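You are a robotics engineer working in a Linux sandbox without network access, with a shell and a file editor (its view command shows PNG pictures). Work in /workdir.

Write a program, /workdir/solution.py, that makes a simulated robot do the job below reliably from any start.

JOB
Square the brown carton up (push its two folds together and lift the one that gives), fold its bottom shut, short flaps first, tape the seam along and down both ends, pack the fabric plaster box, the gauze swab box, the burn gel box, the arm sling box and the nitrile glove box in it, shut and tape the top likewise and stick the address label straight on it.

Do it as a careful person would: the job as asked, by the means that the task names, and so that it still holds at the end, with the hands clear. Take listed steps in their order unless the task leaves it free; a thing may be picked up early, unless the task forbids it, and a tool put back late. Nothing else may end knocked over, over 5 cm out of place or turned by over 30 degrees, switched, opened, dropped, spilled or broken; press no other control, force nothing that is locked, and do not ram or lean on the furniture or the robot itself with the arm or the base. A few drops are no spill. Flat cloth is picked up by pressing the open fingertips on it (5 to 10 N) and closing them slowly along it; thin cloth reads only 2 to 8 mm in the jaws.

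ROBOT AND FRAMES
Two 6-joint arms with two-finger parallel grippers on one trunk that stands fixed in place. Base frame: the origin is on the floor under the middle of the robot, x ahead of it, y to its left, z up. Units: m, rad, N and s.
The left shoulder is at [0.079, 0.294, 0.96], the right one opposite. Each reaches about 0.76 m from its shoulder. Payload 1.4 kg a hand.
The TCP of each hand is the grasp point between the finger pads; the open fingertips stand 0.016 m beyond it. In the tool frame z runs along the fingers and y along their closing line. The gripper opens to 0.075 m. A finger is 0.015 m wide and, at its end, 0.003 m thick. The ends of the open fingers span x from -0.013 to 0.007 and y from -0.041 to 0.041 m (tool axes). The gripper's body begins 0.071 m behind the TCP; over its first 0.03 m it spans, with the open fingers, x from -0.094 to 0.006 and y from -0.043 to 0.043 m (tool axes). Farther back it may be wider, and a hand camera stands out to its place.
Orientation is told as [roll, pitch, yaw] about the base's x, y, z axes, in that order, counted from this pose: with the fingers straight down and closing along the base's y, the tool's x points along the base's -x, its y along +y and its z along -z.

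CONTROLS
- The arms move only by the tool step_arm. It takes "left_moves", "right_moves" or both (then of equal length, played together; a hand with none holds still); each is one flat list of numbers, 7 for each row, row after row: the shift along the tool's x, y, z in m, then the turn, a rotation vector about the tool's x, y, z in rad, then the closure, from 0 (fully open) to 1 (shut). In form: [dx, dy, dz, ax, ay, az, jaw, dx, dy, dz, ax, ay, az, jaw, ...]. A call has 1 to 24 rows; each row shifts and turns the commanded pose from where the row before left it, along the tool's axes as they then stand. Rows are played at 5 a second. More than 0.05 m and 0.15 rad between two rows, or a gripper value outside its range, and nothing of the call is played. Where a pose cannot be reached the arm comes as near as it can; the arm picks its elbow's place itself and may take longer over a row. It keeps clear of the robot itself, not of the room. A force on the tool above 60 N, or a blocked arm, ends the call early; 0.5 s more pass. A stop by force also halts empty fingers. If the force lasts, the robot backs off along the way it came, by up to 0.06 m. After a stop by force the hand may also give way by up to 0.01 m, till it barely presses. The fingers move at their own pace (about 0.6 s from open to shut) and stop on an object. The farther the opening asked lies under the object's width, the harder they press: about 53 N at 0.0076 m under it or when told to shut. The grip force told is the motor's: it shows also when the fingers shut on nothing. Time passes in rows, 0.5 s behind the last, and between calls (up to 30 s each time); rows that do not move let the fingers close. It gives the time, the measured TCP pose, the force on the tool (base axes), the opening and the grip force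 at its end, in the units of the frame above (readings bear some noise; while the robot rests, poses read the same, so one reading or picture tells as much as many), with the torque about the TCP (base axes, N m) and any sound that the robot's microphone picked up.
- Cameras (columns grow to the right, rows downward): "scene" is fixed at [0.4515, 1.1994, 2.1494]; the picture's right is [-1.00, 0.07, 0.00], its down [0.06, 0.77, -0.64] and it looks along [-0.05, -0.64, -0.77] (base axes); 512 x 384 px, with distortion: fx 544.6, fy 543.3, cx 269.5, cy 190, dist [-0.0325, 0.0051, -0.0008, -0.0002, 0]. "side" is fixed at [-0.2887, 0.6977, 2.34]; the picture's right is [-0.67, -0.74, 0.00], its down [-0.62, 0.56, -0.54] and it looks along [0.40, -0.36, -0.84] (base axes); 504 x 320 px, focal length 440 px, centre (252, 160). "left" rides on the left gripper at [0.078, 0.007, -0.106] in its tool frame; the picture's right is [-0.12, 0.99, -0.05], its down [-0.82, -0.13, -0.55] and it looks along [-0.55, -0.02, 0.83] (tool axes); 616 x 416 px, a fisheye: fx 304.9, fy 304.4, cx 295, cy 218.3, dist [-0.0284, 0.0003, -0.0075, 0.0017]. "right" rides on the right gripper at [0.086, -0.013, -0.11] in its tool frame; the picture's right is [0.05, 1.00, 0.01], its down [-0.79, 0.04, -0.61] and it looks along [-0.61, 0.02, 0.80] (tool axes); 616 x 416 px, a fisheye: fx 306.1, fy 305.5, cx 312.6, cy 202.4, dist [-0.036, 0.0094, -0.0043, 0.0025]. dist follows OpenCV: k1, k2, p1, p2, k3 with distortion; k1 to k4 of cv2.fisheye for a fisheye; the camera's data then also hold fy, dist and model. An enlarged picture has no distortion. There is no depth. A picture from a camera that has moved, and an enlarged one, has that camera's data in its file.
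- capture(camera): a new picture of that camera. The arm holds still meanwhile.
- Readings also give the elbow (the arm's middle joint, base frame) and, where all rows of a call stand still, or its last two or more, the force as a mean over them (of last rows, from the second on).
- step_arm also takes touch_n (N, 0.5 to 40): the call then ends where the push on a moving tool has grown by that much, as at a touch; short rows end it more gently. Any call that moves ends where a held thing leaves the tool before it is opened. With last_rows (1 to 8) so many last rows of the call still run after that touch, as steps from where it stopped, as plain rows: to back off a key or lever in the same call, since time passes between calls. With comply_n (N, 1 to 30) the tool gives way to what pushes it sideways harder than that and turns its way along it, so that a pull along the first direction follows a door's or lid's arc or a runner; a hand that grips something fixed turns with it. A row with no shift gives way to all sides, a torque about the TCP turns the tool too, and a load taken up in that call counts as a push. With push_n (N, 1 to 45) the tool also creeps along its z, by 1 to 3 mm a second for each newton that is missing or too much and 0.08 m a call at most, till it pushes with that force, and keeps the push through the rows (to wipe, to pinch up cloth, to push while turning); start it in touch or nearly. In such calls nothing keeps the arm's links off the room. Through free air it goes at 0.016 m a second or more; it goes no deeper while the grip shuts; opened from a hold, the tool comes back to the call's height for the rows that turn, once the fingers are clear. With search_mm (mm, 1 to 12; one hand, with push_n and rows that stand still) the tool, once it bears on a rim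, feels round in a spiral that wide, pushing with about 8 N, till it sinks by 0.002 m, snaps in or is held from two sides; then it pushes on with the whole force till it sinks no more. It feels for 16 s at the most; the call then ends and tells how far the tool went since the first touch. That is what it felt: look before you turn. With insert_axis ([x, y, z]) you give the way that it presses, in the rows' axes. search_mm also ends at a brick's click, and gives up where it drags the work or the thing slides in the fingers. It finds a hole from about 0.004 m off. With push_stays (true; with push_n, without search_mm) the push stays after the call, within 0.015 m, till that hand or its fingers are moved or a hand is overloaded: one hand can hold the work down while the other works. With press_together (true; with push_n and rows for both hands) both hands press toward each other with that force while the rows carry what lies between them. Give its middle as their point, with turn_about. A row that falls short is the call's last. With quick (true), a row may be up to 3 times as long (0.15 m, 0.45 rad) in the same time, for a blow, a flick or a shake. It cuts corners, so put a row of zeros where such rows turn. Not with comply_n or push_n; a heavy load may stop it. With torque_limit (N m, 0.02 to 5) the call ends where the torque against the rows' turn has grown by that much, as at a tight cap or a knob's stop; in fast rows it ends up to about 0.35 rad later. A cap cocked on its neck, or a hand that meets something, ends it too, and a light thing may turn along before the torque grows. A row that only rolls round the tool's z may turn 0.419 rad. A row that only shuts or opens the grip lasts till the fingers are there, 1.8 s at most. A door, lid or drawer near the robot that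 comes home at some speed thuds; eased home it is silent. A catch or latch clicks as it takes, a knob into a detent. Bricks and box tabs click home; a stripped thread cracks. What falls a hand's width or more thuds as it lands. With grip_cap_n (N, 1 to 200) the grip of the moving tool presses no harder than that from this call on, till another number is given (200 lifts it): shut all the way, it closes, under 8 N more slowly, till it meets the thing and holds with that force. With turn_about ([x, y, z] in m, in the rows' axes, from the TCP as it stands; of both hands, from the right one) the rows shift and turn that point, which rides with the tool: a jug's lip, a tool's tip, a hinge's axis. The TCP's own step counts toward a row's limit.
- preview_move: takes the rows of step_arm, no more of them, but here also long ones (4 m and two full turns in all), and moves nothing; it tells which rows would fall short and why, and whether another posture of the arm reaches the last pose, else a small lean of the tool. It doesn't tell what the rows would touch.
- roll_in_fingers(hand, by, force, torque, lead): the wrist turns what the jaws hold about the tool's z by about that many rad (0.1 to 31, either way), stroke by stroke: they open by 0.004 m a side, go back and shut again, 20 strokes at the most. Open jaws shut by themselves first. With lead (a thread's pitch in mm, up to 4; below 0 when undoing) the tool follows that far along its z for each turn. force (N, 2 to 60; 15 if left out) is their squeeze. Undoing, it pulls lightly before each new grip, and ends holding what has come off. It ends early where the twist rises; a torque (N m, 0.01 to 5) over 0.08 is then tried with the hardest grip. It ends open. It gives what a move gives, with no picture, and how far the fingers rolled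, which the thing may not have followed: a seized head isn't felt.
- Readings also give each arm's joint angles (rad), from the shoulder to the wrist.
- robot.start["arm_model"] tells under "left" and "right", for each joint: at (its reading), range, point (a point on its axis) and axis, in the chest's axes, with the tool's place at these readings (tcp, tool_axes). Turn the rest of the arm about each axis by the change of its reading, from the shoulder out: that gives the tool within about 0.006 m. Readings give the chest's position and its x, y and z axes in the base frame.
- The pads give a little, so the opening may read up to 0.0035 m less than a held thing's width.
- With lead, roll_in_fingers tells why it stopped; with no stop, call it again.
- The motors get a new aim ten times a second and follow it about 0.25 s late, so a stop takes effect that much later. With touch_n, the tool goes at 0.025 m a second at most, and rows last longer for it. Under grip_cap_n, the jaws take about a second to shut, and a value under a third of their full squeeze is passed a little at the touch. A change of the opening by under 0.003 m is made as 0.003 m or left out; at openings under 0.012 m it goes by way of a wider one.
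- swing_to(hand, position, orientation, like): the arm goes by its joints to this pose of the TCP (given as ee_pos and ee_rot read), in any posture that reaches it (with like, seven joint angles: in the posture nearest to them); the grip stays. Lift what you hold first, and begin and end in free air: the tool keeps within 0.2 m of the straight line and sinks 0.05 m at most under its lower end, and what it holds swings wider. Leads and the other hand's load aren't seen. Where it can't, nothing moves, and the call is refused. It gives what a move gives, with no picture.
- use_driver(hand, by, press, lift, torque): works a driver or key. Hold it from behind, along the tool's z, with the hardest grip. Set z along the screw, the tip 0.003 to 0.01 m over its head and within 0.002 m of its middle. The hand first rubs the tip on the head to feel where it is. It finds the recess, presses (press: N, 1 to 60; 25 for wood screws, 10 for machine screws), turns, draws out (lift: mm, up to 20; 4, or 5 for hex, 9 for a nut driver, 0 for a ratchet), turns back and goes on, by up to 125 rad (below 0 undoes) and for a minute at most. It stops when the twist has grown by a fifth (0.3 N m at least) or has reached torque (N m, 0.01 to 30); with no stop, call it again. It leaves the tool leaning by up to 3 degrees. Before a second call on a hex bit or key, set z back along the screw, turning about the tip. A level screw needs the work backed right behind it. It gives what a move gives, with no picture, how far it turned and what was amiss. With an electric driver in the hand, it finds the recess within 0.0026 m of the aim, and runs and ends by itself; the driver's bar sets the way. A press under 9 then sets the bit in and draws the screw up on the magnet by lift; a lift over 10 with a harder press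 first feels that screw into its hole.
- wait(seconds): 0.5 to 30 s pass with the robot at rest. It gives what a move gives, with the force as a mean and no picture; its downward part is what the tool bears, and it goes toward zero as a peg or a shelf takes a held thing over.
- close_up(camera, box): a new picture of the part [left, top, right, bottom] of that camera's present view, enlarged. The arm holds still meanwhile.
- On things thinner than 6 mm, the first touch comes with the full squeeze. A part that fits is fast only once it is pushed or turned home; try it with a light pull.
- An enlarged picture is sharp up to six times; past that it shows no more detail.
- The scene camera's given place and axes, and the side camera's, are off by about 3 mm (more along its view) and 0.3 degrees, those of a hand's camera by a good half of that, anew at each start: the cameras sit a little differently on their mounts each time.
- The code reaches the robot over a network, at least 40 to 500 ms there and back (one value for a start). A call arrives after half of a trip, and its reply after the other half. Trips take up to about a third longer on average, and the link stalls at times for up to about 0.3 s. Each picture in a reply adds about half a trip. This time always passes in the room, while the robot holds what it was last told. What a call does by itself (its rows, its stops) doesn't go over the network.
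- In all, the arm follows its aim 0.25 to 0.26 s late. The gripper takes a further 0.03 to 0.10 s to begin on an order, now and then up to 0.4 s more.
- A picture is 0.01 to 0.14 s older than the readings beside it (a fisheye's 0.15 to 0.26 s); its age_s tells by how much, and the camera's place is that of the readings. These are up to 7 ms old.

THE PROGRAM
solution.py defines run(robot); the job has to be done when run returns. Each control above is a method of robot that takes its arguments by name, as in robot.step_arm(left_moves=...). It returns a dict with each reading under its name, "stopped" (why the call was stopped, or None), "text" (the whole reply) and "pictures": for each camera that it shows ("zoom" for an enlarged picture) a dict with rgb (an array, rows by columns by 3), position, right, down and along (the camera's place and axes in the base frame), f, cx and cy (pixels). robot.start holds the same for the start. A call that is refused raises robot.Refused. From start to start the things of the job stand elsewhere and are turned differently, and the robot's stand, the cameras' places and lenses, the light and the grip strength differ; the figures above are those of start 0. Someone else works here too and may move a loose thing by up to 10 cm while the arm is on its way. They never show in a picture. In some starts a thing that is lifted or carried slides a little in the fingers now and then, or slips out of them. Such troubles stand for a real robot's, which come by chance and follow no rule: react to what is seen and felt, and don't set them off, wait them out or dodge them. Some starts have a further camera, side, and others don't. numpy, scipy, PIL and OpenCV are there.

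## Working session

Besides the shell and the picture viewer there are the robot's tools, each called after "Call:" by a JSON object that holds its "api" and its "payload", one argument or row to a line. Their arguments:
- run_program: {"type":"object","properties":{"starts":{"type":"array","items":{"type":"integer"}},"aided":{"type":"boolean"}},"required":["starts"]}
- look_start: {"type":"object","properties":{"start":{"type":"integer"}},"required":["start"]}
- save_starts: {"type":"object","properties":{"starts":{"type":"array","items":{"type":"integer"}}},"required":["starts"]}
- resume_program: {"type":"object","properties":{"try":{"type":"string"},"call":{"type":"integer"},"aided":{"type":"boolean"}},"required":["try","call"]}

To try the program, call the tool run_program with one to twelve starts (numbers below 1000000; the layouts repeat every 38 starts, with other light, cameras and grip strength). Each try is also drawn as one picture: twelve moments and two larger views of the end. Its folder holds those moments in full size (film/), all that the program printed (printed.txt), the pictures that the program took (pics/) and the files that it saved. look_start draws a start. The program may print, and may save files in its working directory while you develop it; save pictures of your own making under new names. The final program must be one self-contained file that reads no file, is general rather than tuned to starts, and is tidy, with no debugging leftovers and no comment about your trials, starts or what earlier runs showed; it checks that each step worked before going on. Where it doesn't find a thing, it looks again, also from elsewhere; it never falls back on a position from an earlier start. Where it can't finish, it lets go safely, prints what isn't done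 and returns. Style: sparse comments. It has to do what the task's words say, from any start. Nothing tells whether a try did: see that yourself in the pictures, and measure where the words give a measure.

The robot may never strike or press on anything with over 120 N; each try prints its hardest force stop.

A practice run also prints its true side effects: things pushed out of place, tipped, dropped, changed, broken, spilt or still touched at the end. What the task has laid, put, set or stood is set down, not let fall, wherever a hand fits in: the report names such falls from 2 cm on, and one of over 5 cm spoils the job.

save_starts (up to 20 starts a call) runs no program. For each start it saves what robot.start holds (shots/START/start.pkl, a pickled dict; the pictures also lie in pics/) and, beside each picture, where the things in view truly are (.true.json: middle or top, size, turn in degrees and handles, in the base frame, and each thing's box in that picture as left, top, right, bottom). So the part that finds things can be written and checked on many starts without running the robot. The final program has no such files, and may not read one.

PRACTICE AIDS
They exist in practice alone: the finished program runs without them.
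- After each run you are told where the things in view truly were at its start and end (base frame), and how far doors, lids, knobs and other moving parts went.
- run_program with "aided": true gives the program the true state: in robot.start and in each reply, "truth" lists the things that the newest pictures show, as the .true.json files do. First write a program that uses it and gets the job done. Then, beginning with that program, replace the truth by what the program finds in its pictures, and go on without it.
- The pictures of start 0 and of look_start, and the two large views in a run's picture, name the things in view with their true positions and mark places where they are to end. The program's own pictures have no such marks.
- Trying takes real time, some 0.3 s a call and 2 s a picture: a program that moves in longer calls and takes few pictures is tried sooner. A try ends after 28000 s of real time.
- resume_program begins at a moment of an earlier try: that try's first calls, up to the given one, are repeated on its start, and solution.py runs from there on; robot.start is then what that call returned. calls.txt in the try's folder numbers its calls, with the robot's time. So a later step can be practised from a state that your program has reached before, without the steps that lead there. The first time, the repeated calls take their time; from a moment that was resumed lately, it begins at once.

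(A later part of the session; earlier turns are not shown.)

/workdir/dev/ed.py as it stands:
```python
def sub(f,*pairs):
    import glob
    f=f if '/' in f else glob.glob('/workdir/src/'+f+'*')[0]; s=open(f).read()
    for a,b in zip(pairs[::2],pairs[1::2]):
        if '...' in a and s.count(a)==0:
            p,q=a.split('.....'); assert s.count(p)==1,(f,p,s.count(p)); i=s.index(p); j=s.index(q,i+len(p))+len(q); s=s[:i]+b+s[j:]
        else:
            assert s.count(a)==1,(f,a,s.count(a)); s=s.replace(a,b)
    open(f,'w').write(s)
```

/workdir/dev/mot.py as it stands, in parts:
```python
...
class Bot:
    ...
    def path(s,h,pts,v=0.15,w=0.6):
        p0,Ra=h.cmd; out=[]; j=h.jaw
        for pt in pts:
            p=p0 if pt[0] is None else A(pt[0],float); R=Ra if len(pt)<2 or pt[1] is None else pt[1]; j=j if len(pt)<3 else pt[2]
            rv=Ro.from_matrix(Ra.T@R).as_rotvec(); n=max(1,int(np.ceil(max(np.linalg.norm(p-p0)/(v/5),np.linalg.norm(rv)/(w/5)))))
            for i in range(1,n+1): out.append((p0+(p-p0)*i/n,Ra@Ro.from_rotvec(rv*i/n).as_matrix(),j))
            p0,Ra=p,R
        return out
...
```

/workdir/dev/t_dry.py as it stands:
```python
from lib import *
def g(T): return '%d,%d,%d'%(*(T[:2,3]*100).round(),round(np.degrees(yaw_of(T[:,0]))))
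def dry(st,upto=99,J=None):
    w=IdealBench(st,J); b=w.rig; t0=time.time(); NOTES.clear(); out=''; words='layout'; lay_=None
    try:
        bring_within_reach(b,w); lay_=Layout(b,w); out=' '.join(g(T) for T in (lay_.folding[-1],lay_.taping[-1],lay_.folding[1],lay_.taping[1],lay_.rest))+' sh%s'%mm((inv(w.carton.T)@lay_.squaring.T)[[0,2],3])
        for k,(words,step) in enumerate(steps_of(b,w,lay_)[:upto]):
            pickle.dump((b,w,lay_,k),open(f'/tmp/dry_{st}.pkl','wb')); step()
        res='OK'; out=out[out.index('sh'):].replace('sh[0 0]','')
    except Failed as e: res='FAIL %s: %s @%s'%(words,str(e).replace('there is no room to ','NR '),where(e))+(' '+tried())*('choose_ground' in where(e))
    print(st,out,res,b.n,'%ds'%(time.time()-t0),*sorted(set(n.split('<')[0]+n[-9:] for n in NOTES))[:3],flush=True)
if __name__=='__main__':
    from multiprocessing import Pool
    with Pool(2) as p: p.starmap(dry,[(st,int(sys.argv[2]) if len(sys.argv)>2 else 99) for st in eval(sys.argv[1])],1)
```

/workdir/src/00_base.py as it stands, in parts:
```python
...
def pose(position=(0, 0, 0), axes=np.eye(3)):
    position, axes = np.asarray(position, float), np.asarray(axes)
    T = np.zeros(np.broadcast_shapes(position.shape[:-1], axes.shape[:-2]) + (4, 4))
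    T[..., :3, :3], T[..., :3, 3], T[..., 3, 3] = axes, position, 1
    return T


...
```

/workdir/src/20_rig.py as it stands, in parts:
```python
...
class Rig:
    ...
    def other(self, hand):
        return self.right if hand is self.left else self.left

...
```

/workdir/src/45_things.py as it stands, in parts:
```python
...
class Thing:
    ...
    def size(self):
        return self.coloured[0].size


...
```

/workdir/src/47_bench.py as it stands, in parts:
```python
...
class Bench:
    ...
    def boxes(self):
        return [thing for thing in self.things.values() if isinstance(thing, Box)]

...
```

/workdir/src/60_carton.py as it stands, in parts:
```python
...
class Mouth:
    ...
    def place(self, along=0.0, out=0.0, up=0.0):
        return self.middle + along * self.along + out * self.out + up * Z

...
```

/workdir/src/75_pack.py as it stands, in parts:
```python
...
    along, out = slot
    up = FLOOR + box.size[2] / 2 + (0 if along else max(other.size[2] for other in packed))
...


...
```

```bash
cd /workdir && cat > /tmp/e.py <<'E'
import sys; sys.path.insert(0,'/workdir/dev')
from ed import sub
sub('75','''def packing_costs(rig, box, mouth, slot, packed):.....    if along:
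''','''def slot_pose(box, mouth, slot, packed):
    """In a quarter of the carton's floor, or across the middle on top of the packed boxes."""
    along, out = slot
    up = FLOOR + box.size[2] / 2 + (0 if along else max(other.size[2] for other in packed))
    return pose(mouth.place(along * (box.size[0] / 2 + 0.009), out * 0.032, up), aim(Z, mouth.along if along else mouth.out))


def packing_costs(rig, box, mouth, slot, packed):
    """Poses in which a box may be let go in a slot, and their costs."""
    (along, out), place = slot, slot_pose(box, mouth, slot, packed)[:3, 3]
    if along:
''',
'''    bench.packed[slot] = bench.things.pop(box.name)''','''    bench.packed[slot] = replace(bench.things.pop(box.name), T=slot_pose(box, mouth, slot, bench.packed.values()))''')
E
python3 /tmp/e.py; timeout 500 dev/py t_dry.py '[22,1]'; dev/sol ''; (while true; do free -m | sed -n 2p >> /tmp/mem.txt; sleep 60; done >/dev/null 2>&1 &) 
```

```text
22  OK 562 43s limit r take:49 J4 -0.03
1  OK 591 55s
```

Call:
{"api": "run_program", "payload": {
  "starts": [76,81,45,95,98,109,39,40],
  "aided": true
}}

```text
start 76: the program ran to its end; ended at 1669 s after 1066 calls; force stops 0; side effects: burn gel box was let fall 3 cm into its place; picture: runs/096_start76/film.png
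truly, at the start (base frame, m): brown carton middle [0.415, 0.091, 0.74], turned -69.0 degrees; fabric plaster box middle [0.446, 0.379, 0.75], turned -99.0 degrees; brown carton inside top [0.373, 0.075, 0.817], turned -69.0 degrees; gauze swab box middle [0.354, 0.388, 0.756], turned 35.0 degrees; burn gel box middle [0.478, -0.474, 0.752], turned 118.0 degrees; arm sling box middle [0.714, -0.366, 0.752], turned 98.0 degrees; nitrile glove box middle [0.36, 0.313, 0.753], turned -158.0 degrees; address label middle [0.546, 0.411, 0.813], turned -58.0 degrees; brown carton back bottom flap middle [0.386, -0.081, 0.748], turned to 0.0 degrees (shut 90.0, open 0.0); brown carton front bottom flap middle [0.332, 0.059, 0.74], turned to 0.0 degrees (shut 90.0, open 0.0); brown carton left bottom flap middle [0.323, 0.093, 0.747], turned to 0.0 degrees (shut 90.0, open 0.0); brown carton back wall middle [0.469, -0.049, 0.748], turned to 178.0 degrees (shut 90.0, open 0.0); brown carton left wall middle [0.402, 0.124, 0.747], turned to 2.0 degrees (shut 90.0, open 0.0); brown carton back top flap middle [0.552, -0.016, 0.748], turned to 0.0 degrees (shut 90.0, open 0.0); brown carton front top flap middle [0.498, 0.123, 0.74], turned to 0.0 degrees (shut 90.0, open 0.0); brown carton left top flap middle [0.481, 0.155, 0.747], turned to 0.0 degrees (shut 90.0, open 0.0)
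truly, at the end (base frame, m): brown carton middle [0.501, 0.059, 0.79], turned -40.0 degrees; address label middle [0.546, 0.411, 0.813], turned -58.0 degrees
truly, parts that move: brown carton back bottom flap turns from 90 (shut) to 0 (open) degrees: 0 at the start, -11.9 to 90.3 on the way, 90 at the end; brown carton front bottom flap turns from 90 (shut) to 0 (open) degrees: 0 at the start, 0 to 90.3 on the way, 90 at the end; brown carton left bottom flap turns from 90 (shut) to 0 (open) degrees: 0 at the start, 0 to 135.5 on the way, 89.7 at the end; brown carton back wall turns from 90 (shut) to 0 (open) degrees: 178 at the start, 45 to 178 on the way, 91.2 at the end; brown carton left wall turns from 90 (shut) to 0 (open) degrees: 2 at the start, 2 to 135 on the way, 88.8 at the end; brown carton back top flap turns from 90 (shut) to 0 (open) degrees: 0 at the start, -8.8 to 90.3 on the way, 90.3 at the end; brown carton front top flap turns from 90 (shut) to 0 (open) degrees: 0 at the start, -0.8 to 90.3 on the way, 90.3 at the end; brown carton left top flap turns from 90 (shut) to 0 (open) degrees: 0 at the start, -2.3 to 128.9 on the way, 90 at the end
trouble: a pose was out of reach
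  782 settle:241<hover:88<cut:125<tape_seam:175<persist:35
trouble: a pose was out of reach
  915 hover:87<cut:125<tape_seam:175<persist:35
trouble: a move was stopped: stopped in row 1 (left hand): the arm was blocked (hand on something outside); the commanded pose is now the measured one
  1046 cut:121<tape_seam:175<persist:35
FAILED tape the top 1066 a move was stopped: stopped in row 1 (left hand): the arm was blocked (hand on something outside); the commanded pose is now the measured one cut:121<tape_seam:175<persist:35

start 81: the program ran to its end; ended at 425 s after 320 calls; force stops 0; side effects: none; picture: runs/096_start81/film.png
truly, at the start (base frame, m): brown carton middle [0.34, 0.115, 0.743], turned -87.0 degrees; fabric plaster box middle [0.282, 0.278, 0.753], turned -79.0 degrees; brown carton inside top [0.295, 0.113, 0.82], turned -87.0 degrees; gauze swab box middle [0.27, 0.375, 0.759], turned 160.0 degrees; burn gel box middle [0.428, 0.427, 0.755], turned 177.0 degrees; arm sling box middle [0.329, -0.408, 0.755], turned 79.0 degrees; nitrile glove box middle [0.424, -0.453, 0.756], turned 149.0 degrees; address label middle [0.48, 0.331, 0.816], turned -84.0 degrees; red tape gun middle [0.449, -0.278, 0.77], turned 0.0 degrees; brown carton right bottom flap middle [0.264, -0.074, 0.745], turned to -0.0 degrees (shut 90.0, open 0.0); brown carton right wall middle [0.348, -0.07, 0.745], turned to 2.0 degrees (shut 90.0, open 0.0); label feeder middle [0.515, 0.335, 0.779], turned -84.0 degrees; brown carton back bottom flap middle [0.258, -0.039, 0.752], turned to 0.0 degrees (shut 90.0, open 0.0); brown carton right top flap middle [0.433, -0.066, 0.745], turned to -0.0 degrees (shut 90.0, open 0.0); brown carton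 back wall middle [0.347, -0.035, 0.752], turned to 178.0 degrees (shut 90.0, open 0.0); brown carton back top flap middle [0.436, -0.031, 0.752], turned to 0.0 degrees (shut 90.0, open 0.0)
truly, at the end (base frame, m): brown carton middle [0.343, 0.212, 0.743], turned -87.0 degrees; fabric plaster box middle [0.624, 0.427, 0.753], turned 1.0 degrees; brown carton inside top [0.298, 0.209, 0.82], turned -87.0 degrees; gauze swab box middle [0.27, 0.375, 0.759], turned 160.0 degrees; burn gel box middle [0.428, 0.427, 0.755], turned 177.0 degrees; arm sling box middle [0.329, -0.408, 0.755], turned 79.0 degrees; nitrile glove box middle [0.352, -0.525, 0.756], turned 166.0 degrees; address label middle [0.48, 0.331, 0.816], turned -84.0 degrees; brown carton left bottom flap middle [0.256, 0.242, 0.749], turned to 0.0 degrees (shut 90.0, open 0.0); brown carton left wall middle [0.341, 0.247, 0.749], turned to 2.0 degrees (shut 90.0, open 0.0); brown carton front bottom flap middle [0.254, 0.207, 0.743], turned to 0.0 degrees (shut 90.0, open 0.0); red tape gun middle [0.525, -0.399, 0.77], turned 61.0 degrees; brown carton left top flap middle [0.425, 0.251, 0.749], turned to 0.0 degrees (shut 90.0, open 0.0); label feeder middle [0.515, 0.335, 0.779], turned -84.0 degrees
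truly, parts that move: brown carton right bottom flap turns from 90 (shut) to 0 (open) degrees: -0 at the start, -0.1 to -0 on the way, -0.1 at the end; brown carton right wall turns from 90 (shut) to 0 (open) degrees: 2 at the start, 2 to 2 on the way, 2 at the end; brown carton back bottom flap turns from 90 (shut) to 0 (open) degrees: 0 at the start, 0 to 0 on the way, 0 at the end; brown carton right top flap turns from 90 (shut) to 0 (open) degrees: -0 at the start, -0.1 to -0 on the way, -0.1 at the end; brown carton back wall turns from 90 (shut) to 0 (open) degrees: 178 at the start, 178 to 178 on the way, 178 at the end; brown carton back top flap turns from 90 (shut) to 0 (open) degrees: 0 at the start, 0 to 0 on the way, 0 at the end; brown carton left bottom flap turns from 90 (shut) to 0 (open) degrees: 0 at the start, 0 to 0 on the way, 0 at the end; brown carton left wall turns from 90 (shut) to 0 (open) degrees: 2 at the start, 2 to 2 on the way, 2 at the end
trouble: the carton is not to be found
  209 seek:165<find:168<confirm:172<push_folds:61<square:105<square_up:10<pe
trouble: the carton is not to be found
  285 seek:165<find:168<confirm:172<push_folds:61<square:105<square_up:10<pe
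trouble: there is no room to push the carton's folds
  314 push_folds:58<square:105<square_up:10<persist:35
FAILED square the carton 320 there is no room to push the carton's folds push_folds:58<square:105<square_up:10<persist:35

start 45: the program ran to its end; ended at 1169 s after 618 calls; force stops 0; side effects: none; picture: runs/096_start45/film.png
truly, at the start (base frame, m): fabric plaster box middle [0.423, 0.232, 0.754], turned 72.0 degrees; brown carton inside top [0.417, -0.127, 0.82], turned -105.0 degrees; gauze swab box middle [0.554, 0.086, 0.759], turned -166.0 degrees; burn gel box middle [0.46, 0.008, 0.755], turned -170.0 degrees; arm sling box middle [0.259, -0.61, 0.755], turned 101.0 degrees; nitrile glove box middle [0.37, -0.638, 0.756], turned -172.0 degrees; address label middle [0.644, 0.067, 0.816], turned -105.0 degrees; red tape gun middle [0.399, -0.492, 0.77], turned -40.0 degrees; brown carton right bottom flap middle [0.332, -0.296, 0.746], turned to -0.0 degrees (shut 90.0, open 0.0); brown carton back bottom flap middle [0.337, -0.261, 0.752], turned to 0.0 degrees (shut 90.0, open 0.0); brown carton right wall middle [0.414, -0.317, 0.746], turned to 2.0 degrees (shut 90.0, open 0.0); brown carton back wall middle [0.423, -0.283, 0.752], turned to 178.0 degrees (shut 90.0, open 0.0); brown carton back top flap middle [0.509, -0.305, 0.752], turned to 0.0 degrees (shut 90.0, open 0.0)
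truly, at the end (base frame, m): brown carton middle [0.491, -0.058, 0.868], turned 136.0 degrees; fabric plaster box middle [0.423, 0.232, 0.754], turned 72.0 degrees; brown carton inside top [0.438, -0.114, 0.912], turned 136.0 degrees; gauze swab box middle [0.555, 0.089, 0.759], turned -168.0 degrees; burn gel box middle [0.5, 0.175, 0.755], turned -150.0 degrees; arm sling box middle [0.259, -0.61, 0.755], turned 101.0 degrees; nitrile glove box middle [0.37, -0.638, 0.756], turned -172.0 degrees; address label middle [0.644, 0.067, 0.816], turned -105.0 degrees; brown carton back wall middle [0.383, -0.168, 0.868], turned to 91.0 degrees (shut 90.0, open 0.0); red tape gun middle [0.502, -0.648, 0.77], turned -105.0 degrees; brown carton back bottom flap middle [0.41, -0.14, 0.918], turned to 90.3 degrees (shut 90.0, open 0.0); brown carton back top flap middle [0.383, -0.168, 0.779], turned to 0.6 degrees (shut 90.0, open 0.0)
truly, parts that move: brown carton right bottom flap turns from 90 (shut) to 0 (open) degrees: -0 at the start, -0 to 141.1 on the way, 90 at the end; brown carton back bottom flap turns from 90 (shut) to 0 (open) degrees: 0 at the start, -9.2 to 90.3 on the way, 90.3 at the end; brown carton right wall turns from 90 (shut) to 0 (open) degrees: 2 at the start, 2 to 89.9 on the way, 89 at the end; brown carton back wall turns from 90 (shut) to 0 (open) degrees: 178 at the start, 45 to 178 on the way, 91 at the end; brown carton back top flap turns from 90 (shut) to 0 (open) degrees: 0 at the start, 0 to 0.9 on the way, 0.6 at the end; brown carton front bottom flap turns from 90 (shut) to 0 (open) degrees: 0 at the start, -1.1 to 90.3 on the way, 90.3 at the end; brown carton left bottom flap turns from 90 (shut) to 0 (open) degrees: 0 at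 the start, 0 to 116.8 on the way, 90 at the end; brown carton left wall turns from 90 (shut) to 0 (open) degrees: 2 at the start, 2 to 135 on the way, 89 at the end
trouble: a pose was out of reach
  363 settle:241<hover:88<cut:125<tape_seam:175<persist:35
trouble: a pose was out of reach
  485 press:93<roll:106<tape_seam:175<persist:35
trouble: the carton gives way to the roller
  599 press:99<roll:106<tape_seam:175<persist:35
FAILED tape the bottom 618 the carton gives way to the roller press:99<roll:106<tape_seam:175<persist:35

start 95: the program ran to its end; ended at 604 s after 484 calls; force stops 0; side effects: none; picture: runs/096_start95/film.png
truly, at the start (base frame, m): brown carton middle [0.376, -0.001, 0.743], turned -98.0 degrees; fabric plaster box middle [0.458, 0.245, 0.754], turned -146.0 degrees; brown carton inside top [0.332, 0.005, 0.819], turned -98.0 degrees; gauze swab box middle [0.356, 0.166, 0.76], turned -32.0 degrees; burn gel box middle [0.407, -0.563, 0.756], turned 115.0 degrees; arm sling box middle [0.353, 0.29, 0.756], turned -56.0 degrees; nitrile glove box middle [0.184, -0.506, 0.757], turned 165.0 degrees; address label middle [0.574, 0.154, 0.816], turned -75.0 degrees; red tape gun middle [0.34, -0.373, 0.77], turned 1.0 degrees; brown carton right bottom flap middle [0.266, -0.173, 0.745], turned to -0.0 degrees (shut 90.0, open 0.0); brown carton right wall middle [0.35, -0.184, 0.745], turned to 2.0 degrees (shut 90.0, open 0.0); brown carton right top flap middle [0.434, -0.196, 0.745], turned to -0.0 degrees (shut 90.0, open 0.0); brown carton back bottom flap middle [0.267, -0.137, 0.752], turned to 0.0 degrees (shut 90.0, open 0.0); brown carton back wall middle [0.355, -0.149, 0.752], turned to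 178.0 degrees (shut 90.0, open 0.0)
truly, at the end (base frame, m): brown carton middle [0.399, -0.095, 0.867], turned 144.0 degrees; fabric plaster box middle [0.458, 0.245, 0.754], turned -146.0 degrees; brown carton inside top [0.354, -0.158, 0.912], turned 144.0 degrees; gauze swab box middle [0.548, 0.278, 0.76], turned -90.0 degrees; burn gel box middle [0.407, -0.563, 0.756], turned 115.0 degrees; arm sling box middle [0.353, 0.29, 0.756], turned -56.0 degrees; nitrile glove box middle [0.184, -0.506, 0.757], turned 165.0 degrees; address label middle [0.574, 0.154, 0.816], turned -75.0 degrees; red tape gun middle [0.35, -0.449, 0.77], turned -180.0 degrees; brown carton back bottom flap middle [0.321, -0.196, 0.946], turned to 43.5 degrees (shut 90.0, open 0.0); brown carton back wall middle [0.305, -0.217, 0.867], turned to 91.8 degrees (shut 90.0, open 0.0); brown carton back top flap middle [0.306, -0.217, 0.779], turned to 0.4 degrees (shut 90.0, open 0.0); brown carton left bottom flap middle [0.413, -0.198, 0.916], turned to 87.9 degrees (shut 90.0, open 0.0); brown carton left wall middle [0.443, -0.222, 0.867], turned to 88.2 degrees (shut 90.0, open 0.0); brown carton right bottom flap middle [0.292, -0.114, 0.915], turned to 88.1 degrees (shut 90.0, open 0.0); brown carton front bottom flap middle [0.385, -0.115, 0.948], turned to 38.8 degrees (shut 90.0, open 0.0)
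truly, parts that move: brown carton right bottom flap turns from 90 (shut) to 0 (open) degrees: -0 at the start, -0 to 139.6 on the way, 88.1 at the end; brown carton right wall turns from 90 (shut) to 0 (open) degrees: 2 at the start, 2 to 135 on the way, 88.2 at the end; brown carton right top flap turns from 90 (shut) to 0 (open) degrees: -0 at the start, -0 to -0 on the way, 0 at the end; brown carton back bottom flap turns from 90 (shut) to 0 (open) degrees: 0 at the start, -20.4 to 76.4 on the way, 43.5 at the end; brown carton back wall turns from 90 (shut) to 0 (open) degrees: 178 at the start, 45 to 178 on the way, 91.8 at the end; brown carton back top flap turns from 90 (shut) to 0 (open) degrees: 0 at the start, -2 to 1.9 on the way, 0.4 at the end; brown carton front bottom flap turns from 90 (shut) to 0 (open) degrees: 0 at the start, -7.8 to 70.6 on the way, 38.8 at the end; brown carton left bottom flap turns from 90 (shut) to 0 (open) degrees: 0 at the start, 0 to 130.4 on the way, 87.9 at the end
trouble: the tape gun is no longer where it was
  98 confirm:174<take:41<fetch:116<ready_gun:115<persist:35
trouble: the tape gun is not to be found
  170 seek:165<find:168<confirm:172<take:41<fetch:116<ready_gun:115<persist:
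trouble: the tape gun is not to be found
  381 seek:165<find:168<confirm:172<take:41<fetch:116<tape_seam:159<persist:
trouble: the tape gun is not to be found
  430 seek:165<find:168<confirm:172<take:41<fetch:116<tape_seam:159<persist:
trouble: the tape gun is not to be found
  478 seek:165<find:168<confirm:172<take:41<fetch:116<tape_seam:159<persist:
FAILED tape the bottom 484 the tape gun is not to be found seek:165<find:168<confirm:172<take:41<fetch:116<tape_seam:159<persist:35

start 98: the program ran to its end; ended at 1306 s after 711 calls; force stops 0; side effects: none; picture: runs/096_start98/film.png
truly, at the start (base frame, m): brown carton middle [0.374, -0.124, 0.74], turned -80.0 degrees; fabric plaster box middle [0.355, 0.177, 0.75], turned 96.0 degrees; brown carton inside top [0.33, -0.132, 0.817], turned -80.0 degrees; gauze swab box middle [0.529, -0.646, 0.756], turned 6.0 degrees; burn gel box middle [0.416, 0.137, 0.752], turned -87.0 degrees; arm sling box middle [0.274, -0.534, 0.752], turned -139.0 degrees; nitrile glove box middle [0.425, 0.265, 0.753], turned -35.0 degrees; address label middle [0.654, 0.164, 0.813], turned -92.0 degrees; brown carton back bottom flap middle [0.313, -0.287, 0.748], turned to 0.0 degrees (shut 90.0, open 0.0); brown carton back wall middle [0.4, -0.271, 0.748], turned to 178.0 degrees (shut 90.0, open 0.0); brown carton front bottom flap middle [0.286, -0.139, 0.74], turned to 0.0 degrees (shut 90.0, open 0.0); brown carton back top flap middle [0.488, -0.256, 0.748], turned to 0.0 degrees (shut 90.0, open 0.0); brown carton left bottom flap middle [0.284, -0.104, 0.747], turned to 0.0 degrees (shut 90.0, open 0.0); red tape gun middle [0.423, -0.438, 0.767], turned -59.0 degrees; brown carton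 left wall middle [0.368, -0.089, 0.747], turned to 2.0 degrees (shut 90.0, open 0.0); brown carton front top flap middle [0.461, -0.108, 0.74], turned to 0.0 degrees (shut 90.0, open 0.0)
truly, at the end (base frame, m): brown carton middle [0.456, -0.081, 0.864], turned 134.0 degrees; fabric plaster box middle [0.355, 0.177, 0.75], turned 96.0 degrees; brown carton inside top [0.4, -0.134, 0.909], turned 134.0 degrees; gauze swab box middle [0.253, -0.65, 0.756], turned -31.0 degrees; burn gel box middle [0.5, 0.173, 0.752], turned 76.0 degrees; arm sling box middle [0.274, -0.534, 0.752], turned -139.0 degrees; nitrile glove box middle [0.425, 0.265, 0.753], turned -35.0 degrees; address label middle [0.654, 0.164, 0.813], turned -92.0 degrees; brown carton back bottom flap middle [0.343, -0.18, 0.953], turned to 5.5 degrees (shut 90.0, open 0.0); brown carton back wall middle [0.34, -0.182, 0.864], turned to 92.5 degrees (shut 90.0, open 0.0); red tape gun middle [0.476, -0.6, 0.767], turned -120.0 degrees; brown carton left bottom flap middle [0.45, -0.183, 0.912], turned to 88.7 degrees (shut 90.0, open 0.0); brown carton back top flap middle [0.34, -0.182, 0.775], turned to -0.2 degrees (shut 90.0, open 0.0)
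truly, parts that move: brown carton back bottom flap turns from 90 (shut) to 0 (open) degrees: 0 at the start, -21.4 to 23.2 on the way, 5.5 at the end; brown carton back wall turns from 90 (shut) to 0 (open) degrees: 178 at the start, 45 to 178 on the way, 92.5 at the end; brown carton front bottom flap turns from 90 (shut) to 0 (open) degrees: 0 at the start, -4.3 to 90.4 on the way, 49.2 at the end; brown carton back top flap turns from 90 (shut) to 0 (open) degrees: 0 at the start, -1.5 to 1.5 on the way, -0.2 at the end; brown carton left bottom flap turns from 90 (shut) to 0 (open) degrees: 0 at the start, 0 to 121.7 on the way, 88.7 at the end; brown carton left wall turns from 90 (shut) to 0 (open) degrees: 2 at the start, 2 to 135 on the way, 87.5 at the end; brown carton front top flap turns from 90 (shut) to 0 (open) degrees: 0 at the start, 0 to 4.7 on the way, 0.7 at the end; brown carton right top flap turns from 90 (shut) to 0 (open) degrees: -0 at the start, -0 to -0 on the way, 0 at the end
trouble: a move was stopped: stopped in row 2 (left hand): the arm was blocked (hand on something outside); the commanded pose is now the measured one
  413 press:93<roll:106<tape_seam:175<persist:35
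trouble: the carton is no longer where it was
  466 confirm:174<hold_long_flaps:139<tape_seam:163<persist:35
trouble: a move was stopped: stopped in row 4 (left hand): the arm was blocked (hand on something outside); the commanded pose is now the measured one
  601 press:93<roll:106<tape_seam:175<persist:35
trouble: the carton gives way to the roller
  693 press:99<roll:106<tape_seam:169<persist:35
FAILED tape the bottom 711 the carton gives way to the roller press:99<roll:106<tape_seam:169<persist:35

start 109: the program ran to its end; ended at 680 s after 427 calls; force stops 0; side effects: none; picture: runs/096_start109/film.png
truly, at the start (base frame, m): brown carton middle [0.418, -0.03, 0.749], turned -96.0 degrees; fabric plaster box middle [0.413, 0.238, 0.76], turned 52.0 degrees; brown carton inside top [0.374, -0.025, 0.826], turned -96.0 degrees; gauze swab box middle [0.488, -0.535, 0.766], turned -67.0 degrees; burn gel box middle [0.501, 0.316, 0.762], turned 159.0 degrees; arm sling box middle [0.512, 0.19, 0.762], turned -2.0 degrees; nitrile glove box middle [0.262, -0.494, 0.763], turned 91.0 degrees; address label middle [0.638, 0.149, 0.822], turned -68.0 degrees; red tape gun middle [0.407, -0.371, 0.776], turned -9.0 degrees; brown carton right bottom flap middle [0.315, -0.205, 0.752], turned to -0.0 degrees (shut 90.0, open 0.0); brown carton right wall middle [0.4, -0.214, 0.752], turned to 2.0 degrees (shut 90.0, open 0.0); brown carton back bottom flap middle [0.315, -0.17, 0.758], turned to 0.0 degrees (shut 90.0, open 0.0); brown carton back wall middle [0.403, -0.179, 0.758], turned to 178.0 degrees (shut 90.0, open 0.0)
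truly, at the end (base frame, m): brown carton middle [0.45, 0.183, 0.78], turned 160.0 degrees; fabric plaster box middle [0.413, 0.238, 0.76], turned 52.0 degrees; brown carton inside top [0.457, 0.201, 0.867], turned 160.0 degrees; gauze swab box middle [0.523, -0.547, 0.766], turned -29.0 degrees; burn gel box middle [0.501, 0.316, 0.762], turned 159.0 degrees; arm sling box middle [0.512, 0.19, 0.762], turned -2.0 degrees; nitrile glove box middle [0.262, -0.494, 0.763], turned 91.0 degrees; address label middle [0.638, 0.149, 0.822], turned -68.0 degrees; red tape gun middle [0.398, -0.547, 0.776], turned -135.0 degrees; brown carton right bottom flap middle [0.387, 0.228, 0.868], turned to 90.0 degrees (shut 90.0, open 0.0); brown carton right wall middle [0.336, 0.199, 0.853], turned to 88.9 degrees (shut 90.0, open 0.0); brown carton back bottom flap middle [0.452, 0.197, 0.905], turned to 90.3 degrees (shut 90.0, open 0.0); brown carton front bottom flap middle [0.462, 0.217, 0.832], turned to 90.3 degrees (shut 90.0, open 0.0); brown carton right top flap middle [0.31, 0.123, 0.828], turned to 1.4 degrees (shut 90.0, open 0.0); brown carton back wall middle [0.432, 0.141, 0.927], turned to 91.1 degrees (shut 90.0, open 0.0)
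truly, parts that move: brown carton right bottom flap turns from 90 (shut) to 0 (open) degrees: -0 at the start, -0 to 139.7 on the way, 90 at the end; brown carton right wall turns from 90 (shut) to 0 (open) degrees: 2 at the start, 2 to 89.5 on the way, 88.9 at the end; brown carton back bottom flap turns from 90 (shut) to 0 (open) degrees: 0 at the start, -11.7 to 90.3 on the way, 90.3 at the end; brown carton back wall turns from 90 (shut) to 0 (open) degrees: 178 at the start, 45 to 178 on the way, 91.1 at the end; brown carton back top flap turns from 90 (shut) to 0 (open) degrees: 0 at the start, -0.5 to 1.8 on the way, -0.5 at the end; brown carton front bottom flap turns from 90 (shut) to 0 (open) degrees: 0 at the start, -1.6 to 90.3 on the way, 90.3 at the end; brown carton left bottom flap turns from 90 (shut) to 0 (open) degrees: 0 at the start, 0 to 115.3 on the way, 90 at the end; brown carton left wall turns from 90 (shut) to 0 (open) degrees: 2 at the start, 2 to 135 on the way, 88.9 at the end
trouble: a pose was out of reach
  323 press:93<roll:106<tape_seam:175<persist:35
trouble: the carton is not to be found
  378 seek:165<find:168<persist:33
trouble: the carton is not to be found
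  421 seek:165<find:168<persist:33
FAILED tape the bottom 427 the carton is not to be found seek:165<find:168<persist:33

start 39: the program did not end by itself; ended at 58 s after 66 calls; force stops 0; side effects: none; picture: runs/096_start39/film.png
truly, at the start (base frame, m): brown carton middle [0.449, -0.013, 0.733], turned -83.0 degrees; fabric plaster box middle [0.444, -0.491, 0.743], turned -47.0 degrees; brown carton inside top [0.404, -0.018, 0.809], turned -83.0 degrees; gauze swab box middle [0.507, 0.26, 0.749], turned -18.0 degrees; burn gel box middle [0.377, 0.138, 0.745], turned -113.0 degrees; arm sling box middle [0.62, -0.474, 0.745], turned 102.0 degrees; nitrile glove box middle [0.371, 0.323, 0.746], turned -136.0 degrees; address label middle [0.621, 0.225, 0.806], turned -75.0 degrees; red tape gun middle [0.537, -0.319, 0.76], turned -4.0 degrees; brown carton right bottom flap middle [0.386, -0.206, 0.735], turned to -0.0 degrees (shut 90.0, open 0.0); brown carton back bottom flap middle [0.378, -0.172, 0.742], turned to 0.0 degrees (shut 90.0, open 0.0); brown carton right wall middle [0.47, -0.196, 0.735], turned to 2.0 degrees (shut 90.0, open 0.0); brown carton back wall middle [0.466, -0.161, 0.742], turned to 178.0 degrees (shut 90.0, open 0.0)
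truly, at the end (base frame, m): brown carton middle [0.449, -0.013, 0.733], turned -83.0 degrees; fabric plaster box middle [0.444, -0.491, 0.743], turned -47.0 degrees; brown carton inside top [0.404, -0.018, 0.809], turned -83.0 degrees; gauze swab box middle [0.507, 0.26, 0.749], turned -18.0 degrees; burn gel box middle [0.377, 0.138, 0.745], turned -113.0 degrees; arm sling box middle [0.62, -0.474, 0.745], turned 102.0 degrees; nitrile glove box middle [0.371, 0.323, 0.746], turned -136.0 degrees; address label middle [0.621, 0.225, 0.806], turned -75.0 degrees; brown carton right bottom flap middle [0.386, -0.206, 0.735], turned to -0.0 degrees (shut 90.0, open 0.0); brown carton back bottom flap middle [0.378, -0.172, 0.742], turned to 0.0 degrees (shut 90.0, open 0.0); brown carton back wall middle [0.466, -0.161, 0.742], turned to 178.0 degrees (shut 90.0, open 0.0); red tape gun middle [0.537, -0.319, 0.76], turned -4.0 degrees; brown carton front bottom flap middle [0.361, -0.023, 0.733], turned to 0.0 degrees (shut 90.0, open 0.0)
truly, parts that move: brown carton right bottom flap turns from 90 (shut) to 0 (open) degrees: -0 at the start, -0 to -0 on the way, -0 at the end; brown carton back bottom flap turns from 90 (shut) to 0 (open) degrees: 0 at the start, 0 to 0 on the way, 0 at the end; brown carton right wall turns from 90 (shut) to 0 (open) degrees: 2 at the start, 2 to 2 on the way, 2 at the end; brown carton back wall turns from 90 (shut) to 0 (open) degrees: 178 at the start, 178 to 178 on the way, 178 at the end; brown carton front bottom flap turns from 90 (shut) to 0 (open) degrees: 0 at the start, 0 to 0 on the way, 0 at the end; brown carton left bottom flap turns from 90 (shut) to 0 (open) degrees: 0 at the start, 0 to 0 on the way, 0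 at the end; brown carton left wall turns from 90 (shut) to 0 (open) degrees: 2 at the start, 2 to 2 on the way, 2 at the end; brown carton left top flap turns from 90 (shut) to 0 (open) degrees: 0 at the start, 0 to 0 on the way, 0 at the end

start 40: the program did not end by itself; ended at 174 s after 109 calls; force stops 0; side effects: none; picture: runs/096_start40/film.png
truly, at the start (base frame, m): brown carton middle [0.466, 0.009, 0.737], turned -114.0 degrees; fabric plaster box middle [0.372, 0.221, 0.747], turned -1.0 degrees; brown carton inside top [0.425, 0.026, 0.813], turned -114.0 degrees; gauze swab box middle [0.52, 0.226, 0.753], turned 180.0 degrees; burn gel box middle [0.4, -0.491, 0.749], turned 34.0 degrees; arm sling box middle [0.568, -0.552, 0.749], turned -8.0 degrees; nitrile glove box middle [0.329, 0.322, 0.75], turned 77.0 degrees; address label middle [0.612, 0.279, 0.809], turned -98.0 degrees; red tape gun middle [0.5, -0.33, 0.763], turned -53.0 degrees; brown carton right wall middle [0.391, -0.161, 0.738], turned to 2.0 degrees (shut 90.0, open 0.0); brown carton back top flap middle [0.487, -0.164, 0.745], turned to 0.0 degrees (shut 90.0, open 0.0); brown carton right bottom flap middle [0.314, -0.127, 0.738], turned to -0.0 degrees (shut 90.0, open 0.0); brown carton back wall middle [0.406, -0.129, 0.745], turned to 178.0 degrees (shut 90.0, open 0.0)
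truly, at the end (base frame, m): fabric plaster box middle [0.372, 0.221, 0.747], turned -1.0 degrees; brown carton inside top [0.425, 0.026, 0.813], turned -114.0 degrees; gauze swab box middle [0.52, 0.226, 0.753], turned 180.0 degrees; burn gel box middle [0.35, -0.478, 0.749], turned -60.0 degrees; arm sling box middle [0.351, -0.598, 0.749], turned -75.0 degrees; nitrile glove box middle [0.329, 0.322, 0.75], turned 77.0 degrees; address label middle [0.612, 0.279, 0.809], turned -98.0 degrees; red tape gun middle [0.5, -0.33, 0.763], turned -53.0 degrees; brown carton right top flap middle [0.469, -0.195, 0.738], turned to -0.0 degrees (shut 90.0, open 0.0); brown carton right wall middle [0.391, -0.161, 0.738], turned to 2.0 degrees (shut 90.0, open 0.0); brown carton back top flap middle [0.487, -0.164, 0.745], turned to 0.0 degrees (shut 90.0, open 0.0); brown carton back wall middle [0.406, -0.129, 0.745], turned to 178.0 degrees (shut 90.0, open 0.0); brown carton back bottom flap middle [0.324, -0.093, 0.745], turned to 0.0 degrees (shut 90.0, open 0.0)
truly, parts that move: brown carton right wall turns from 90 (shut) to 0 (open) degrees: 2 at the start, 2 to 2 on the way, 2 at the end; brown carton back top flap turns from 90 (shut) to 0 (open) degrees: 0 at the start, 0 to 0 on the way, 0 at the end; brown carton right bottom flap turns from 90 (shut) to 0 (open) degrees: -0 at the start, -0 to -0 on the way, -0 at the end; brown carton back wall turns from 90 (shut) to 0 (open) degrees: 178 at the start, 178 to 178 on the way, 178 at the end; brown carton back bottom flap turns from 90 (shut) to 0 (open) degrees: 0 at the start, 0 to 0 on the way, 0 at the end; brown carton left bottom flap turns from 90 (shut) to 0 (open) degrees: 0 at the start, 0 to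 0 on the way, 0 at the end; brown carton front bottom flap turns from 90 (shut) to 0 (open) degrees: 0 at the start, 0 to 0 on the way, 0 at the end; brown carton left wall turns from 90 (shut) to 0 (open) degrees: 2 at the start, 2 to 2 on the way, 2 at the end
```

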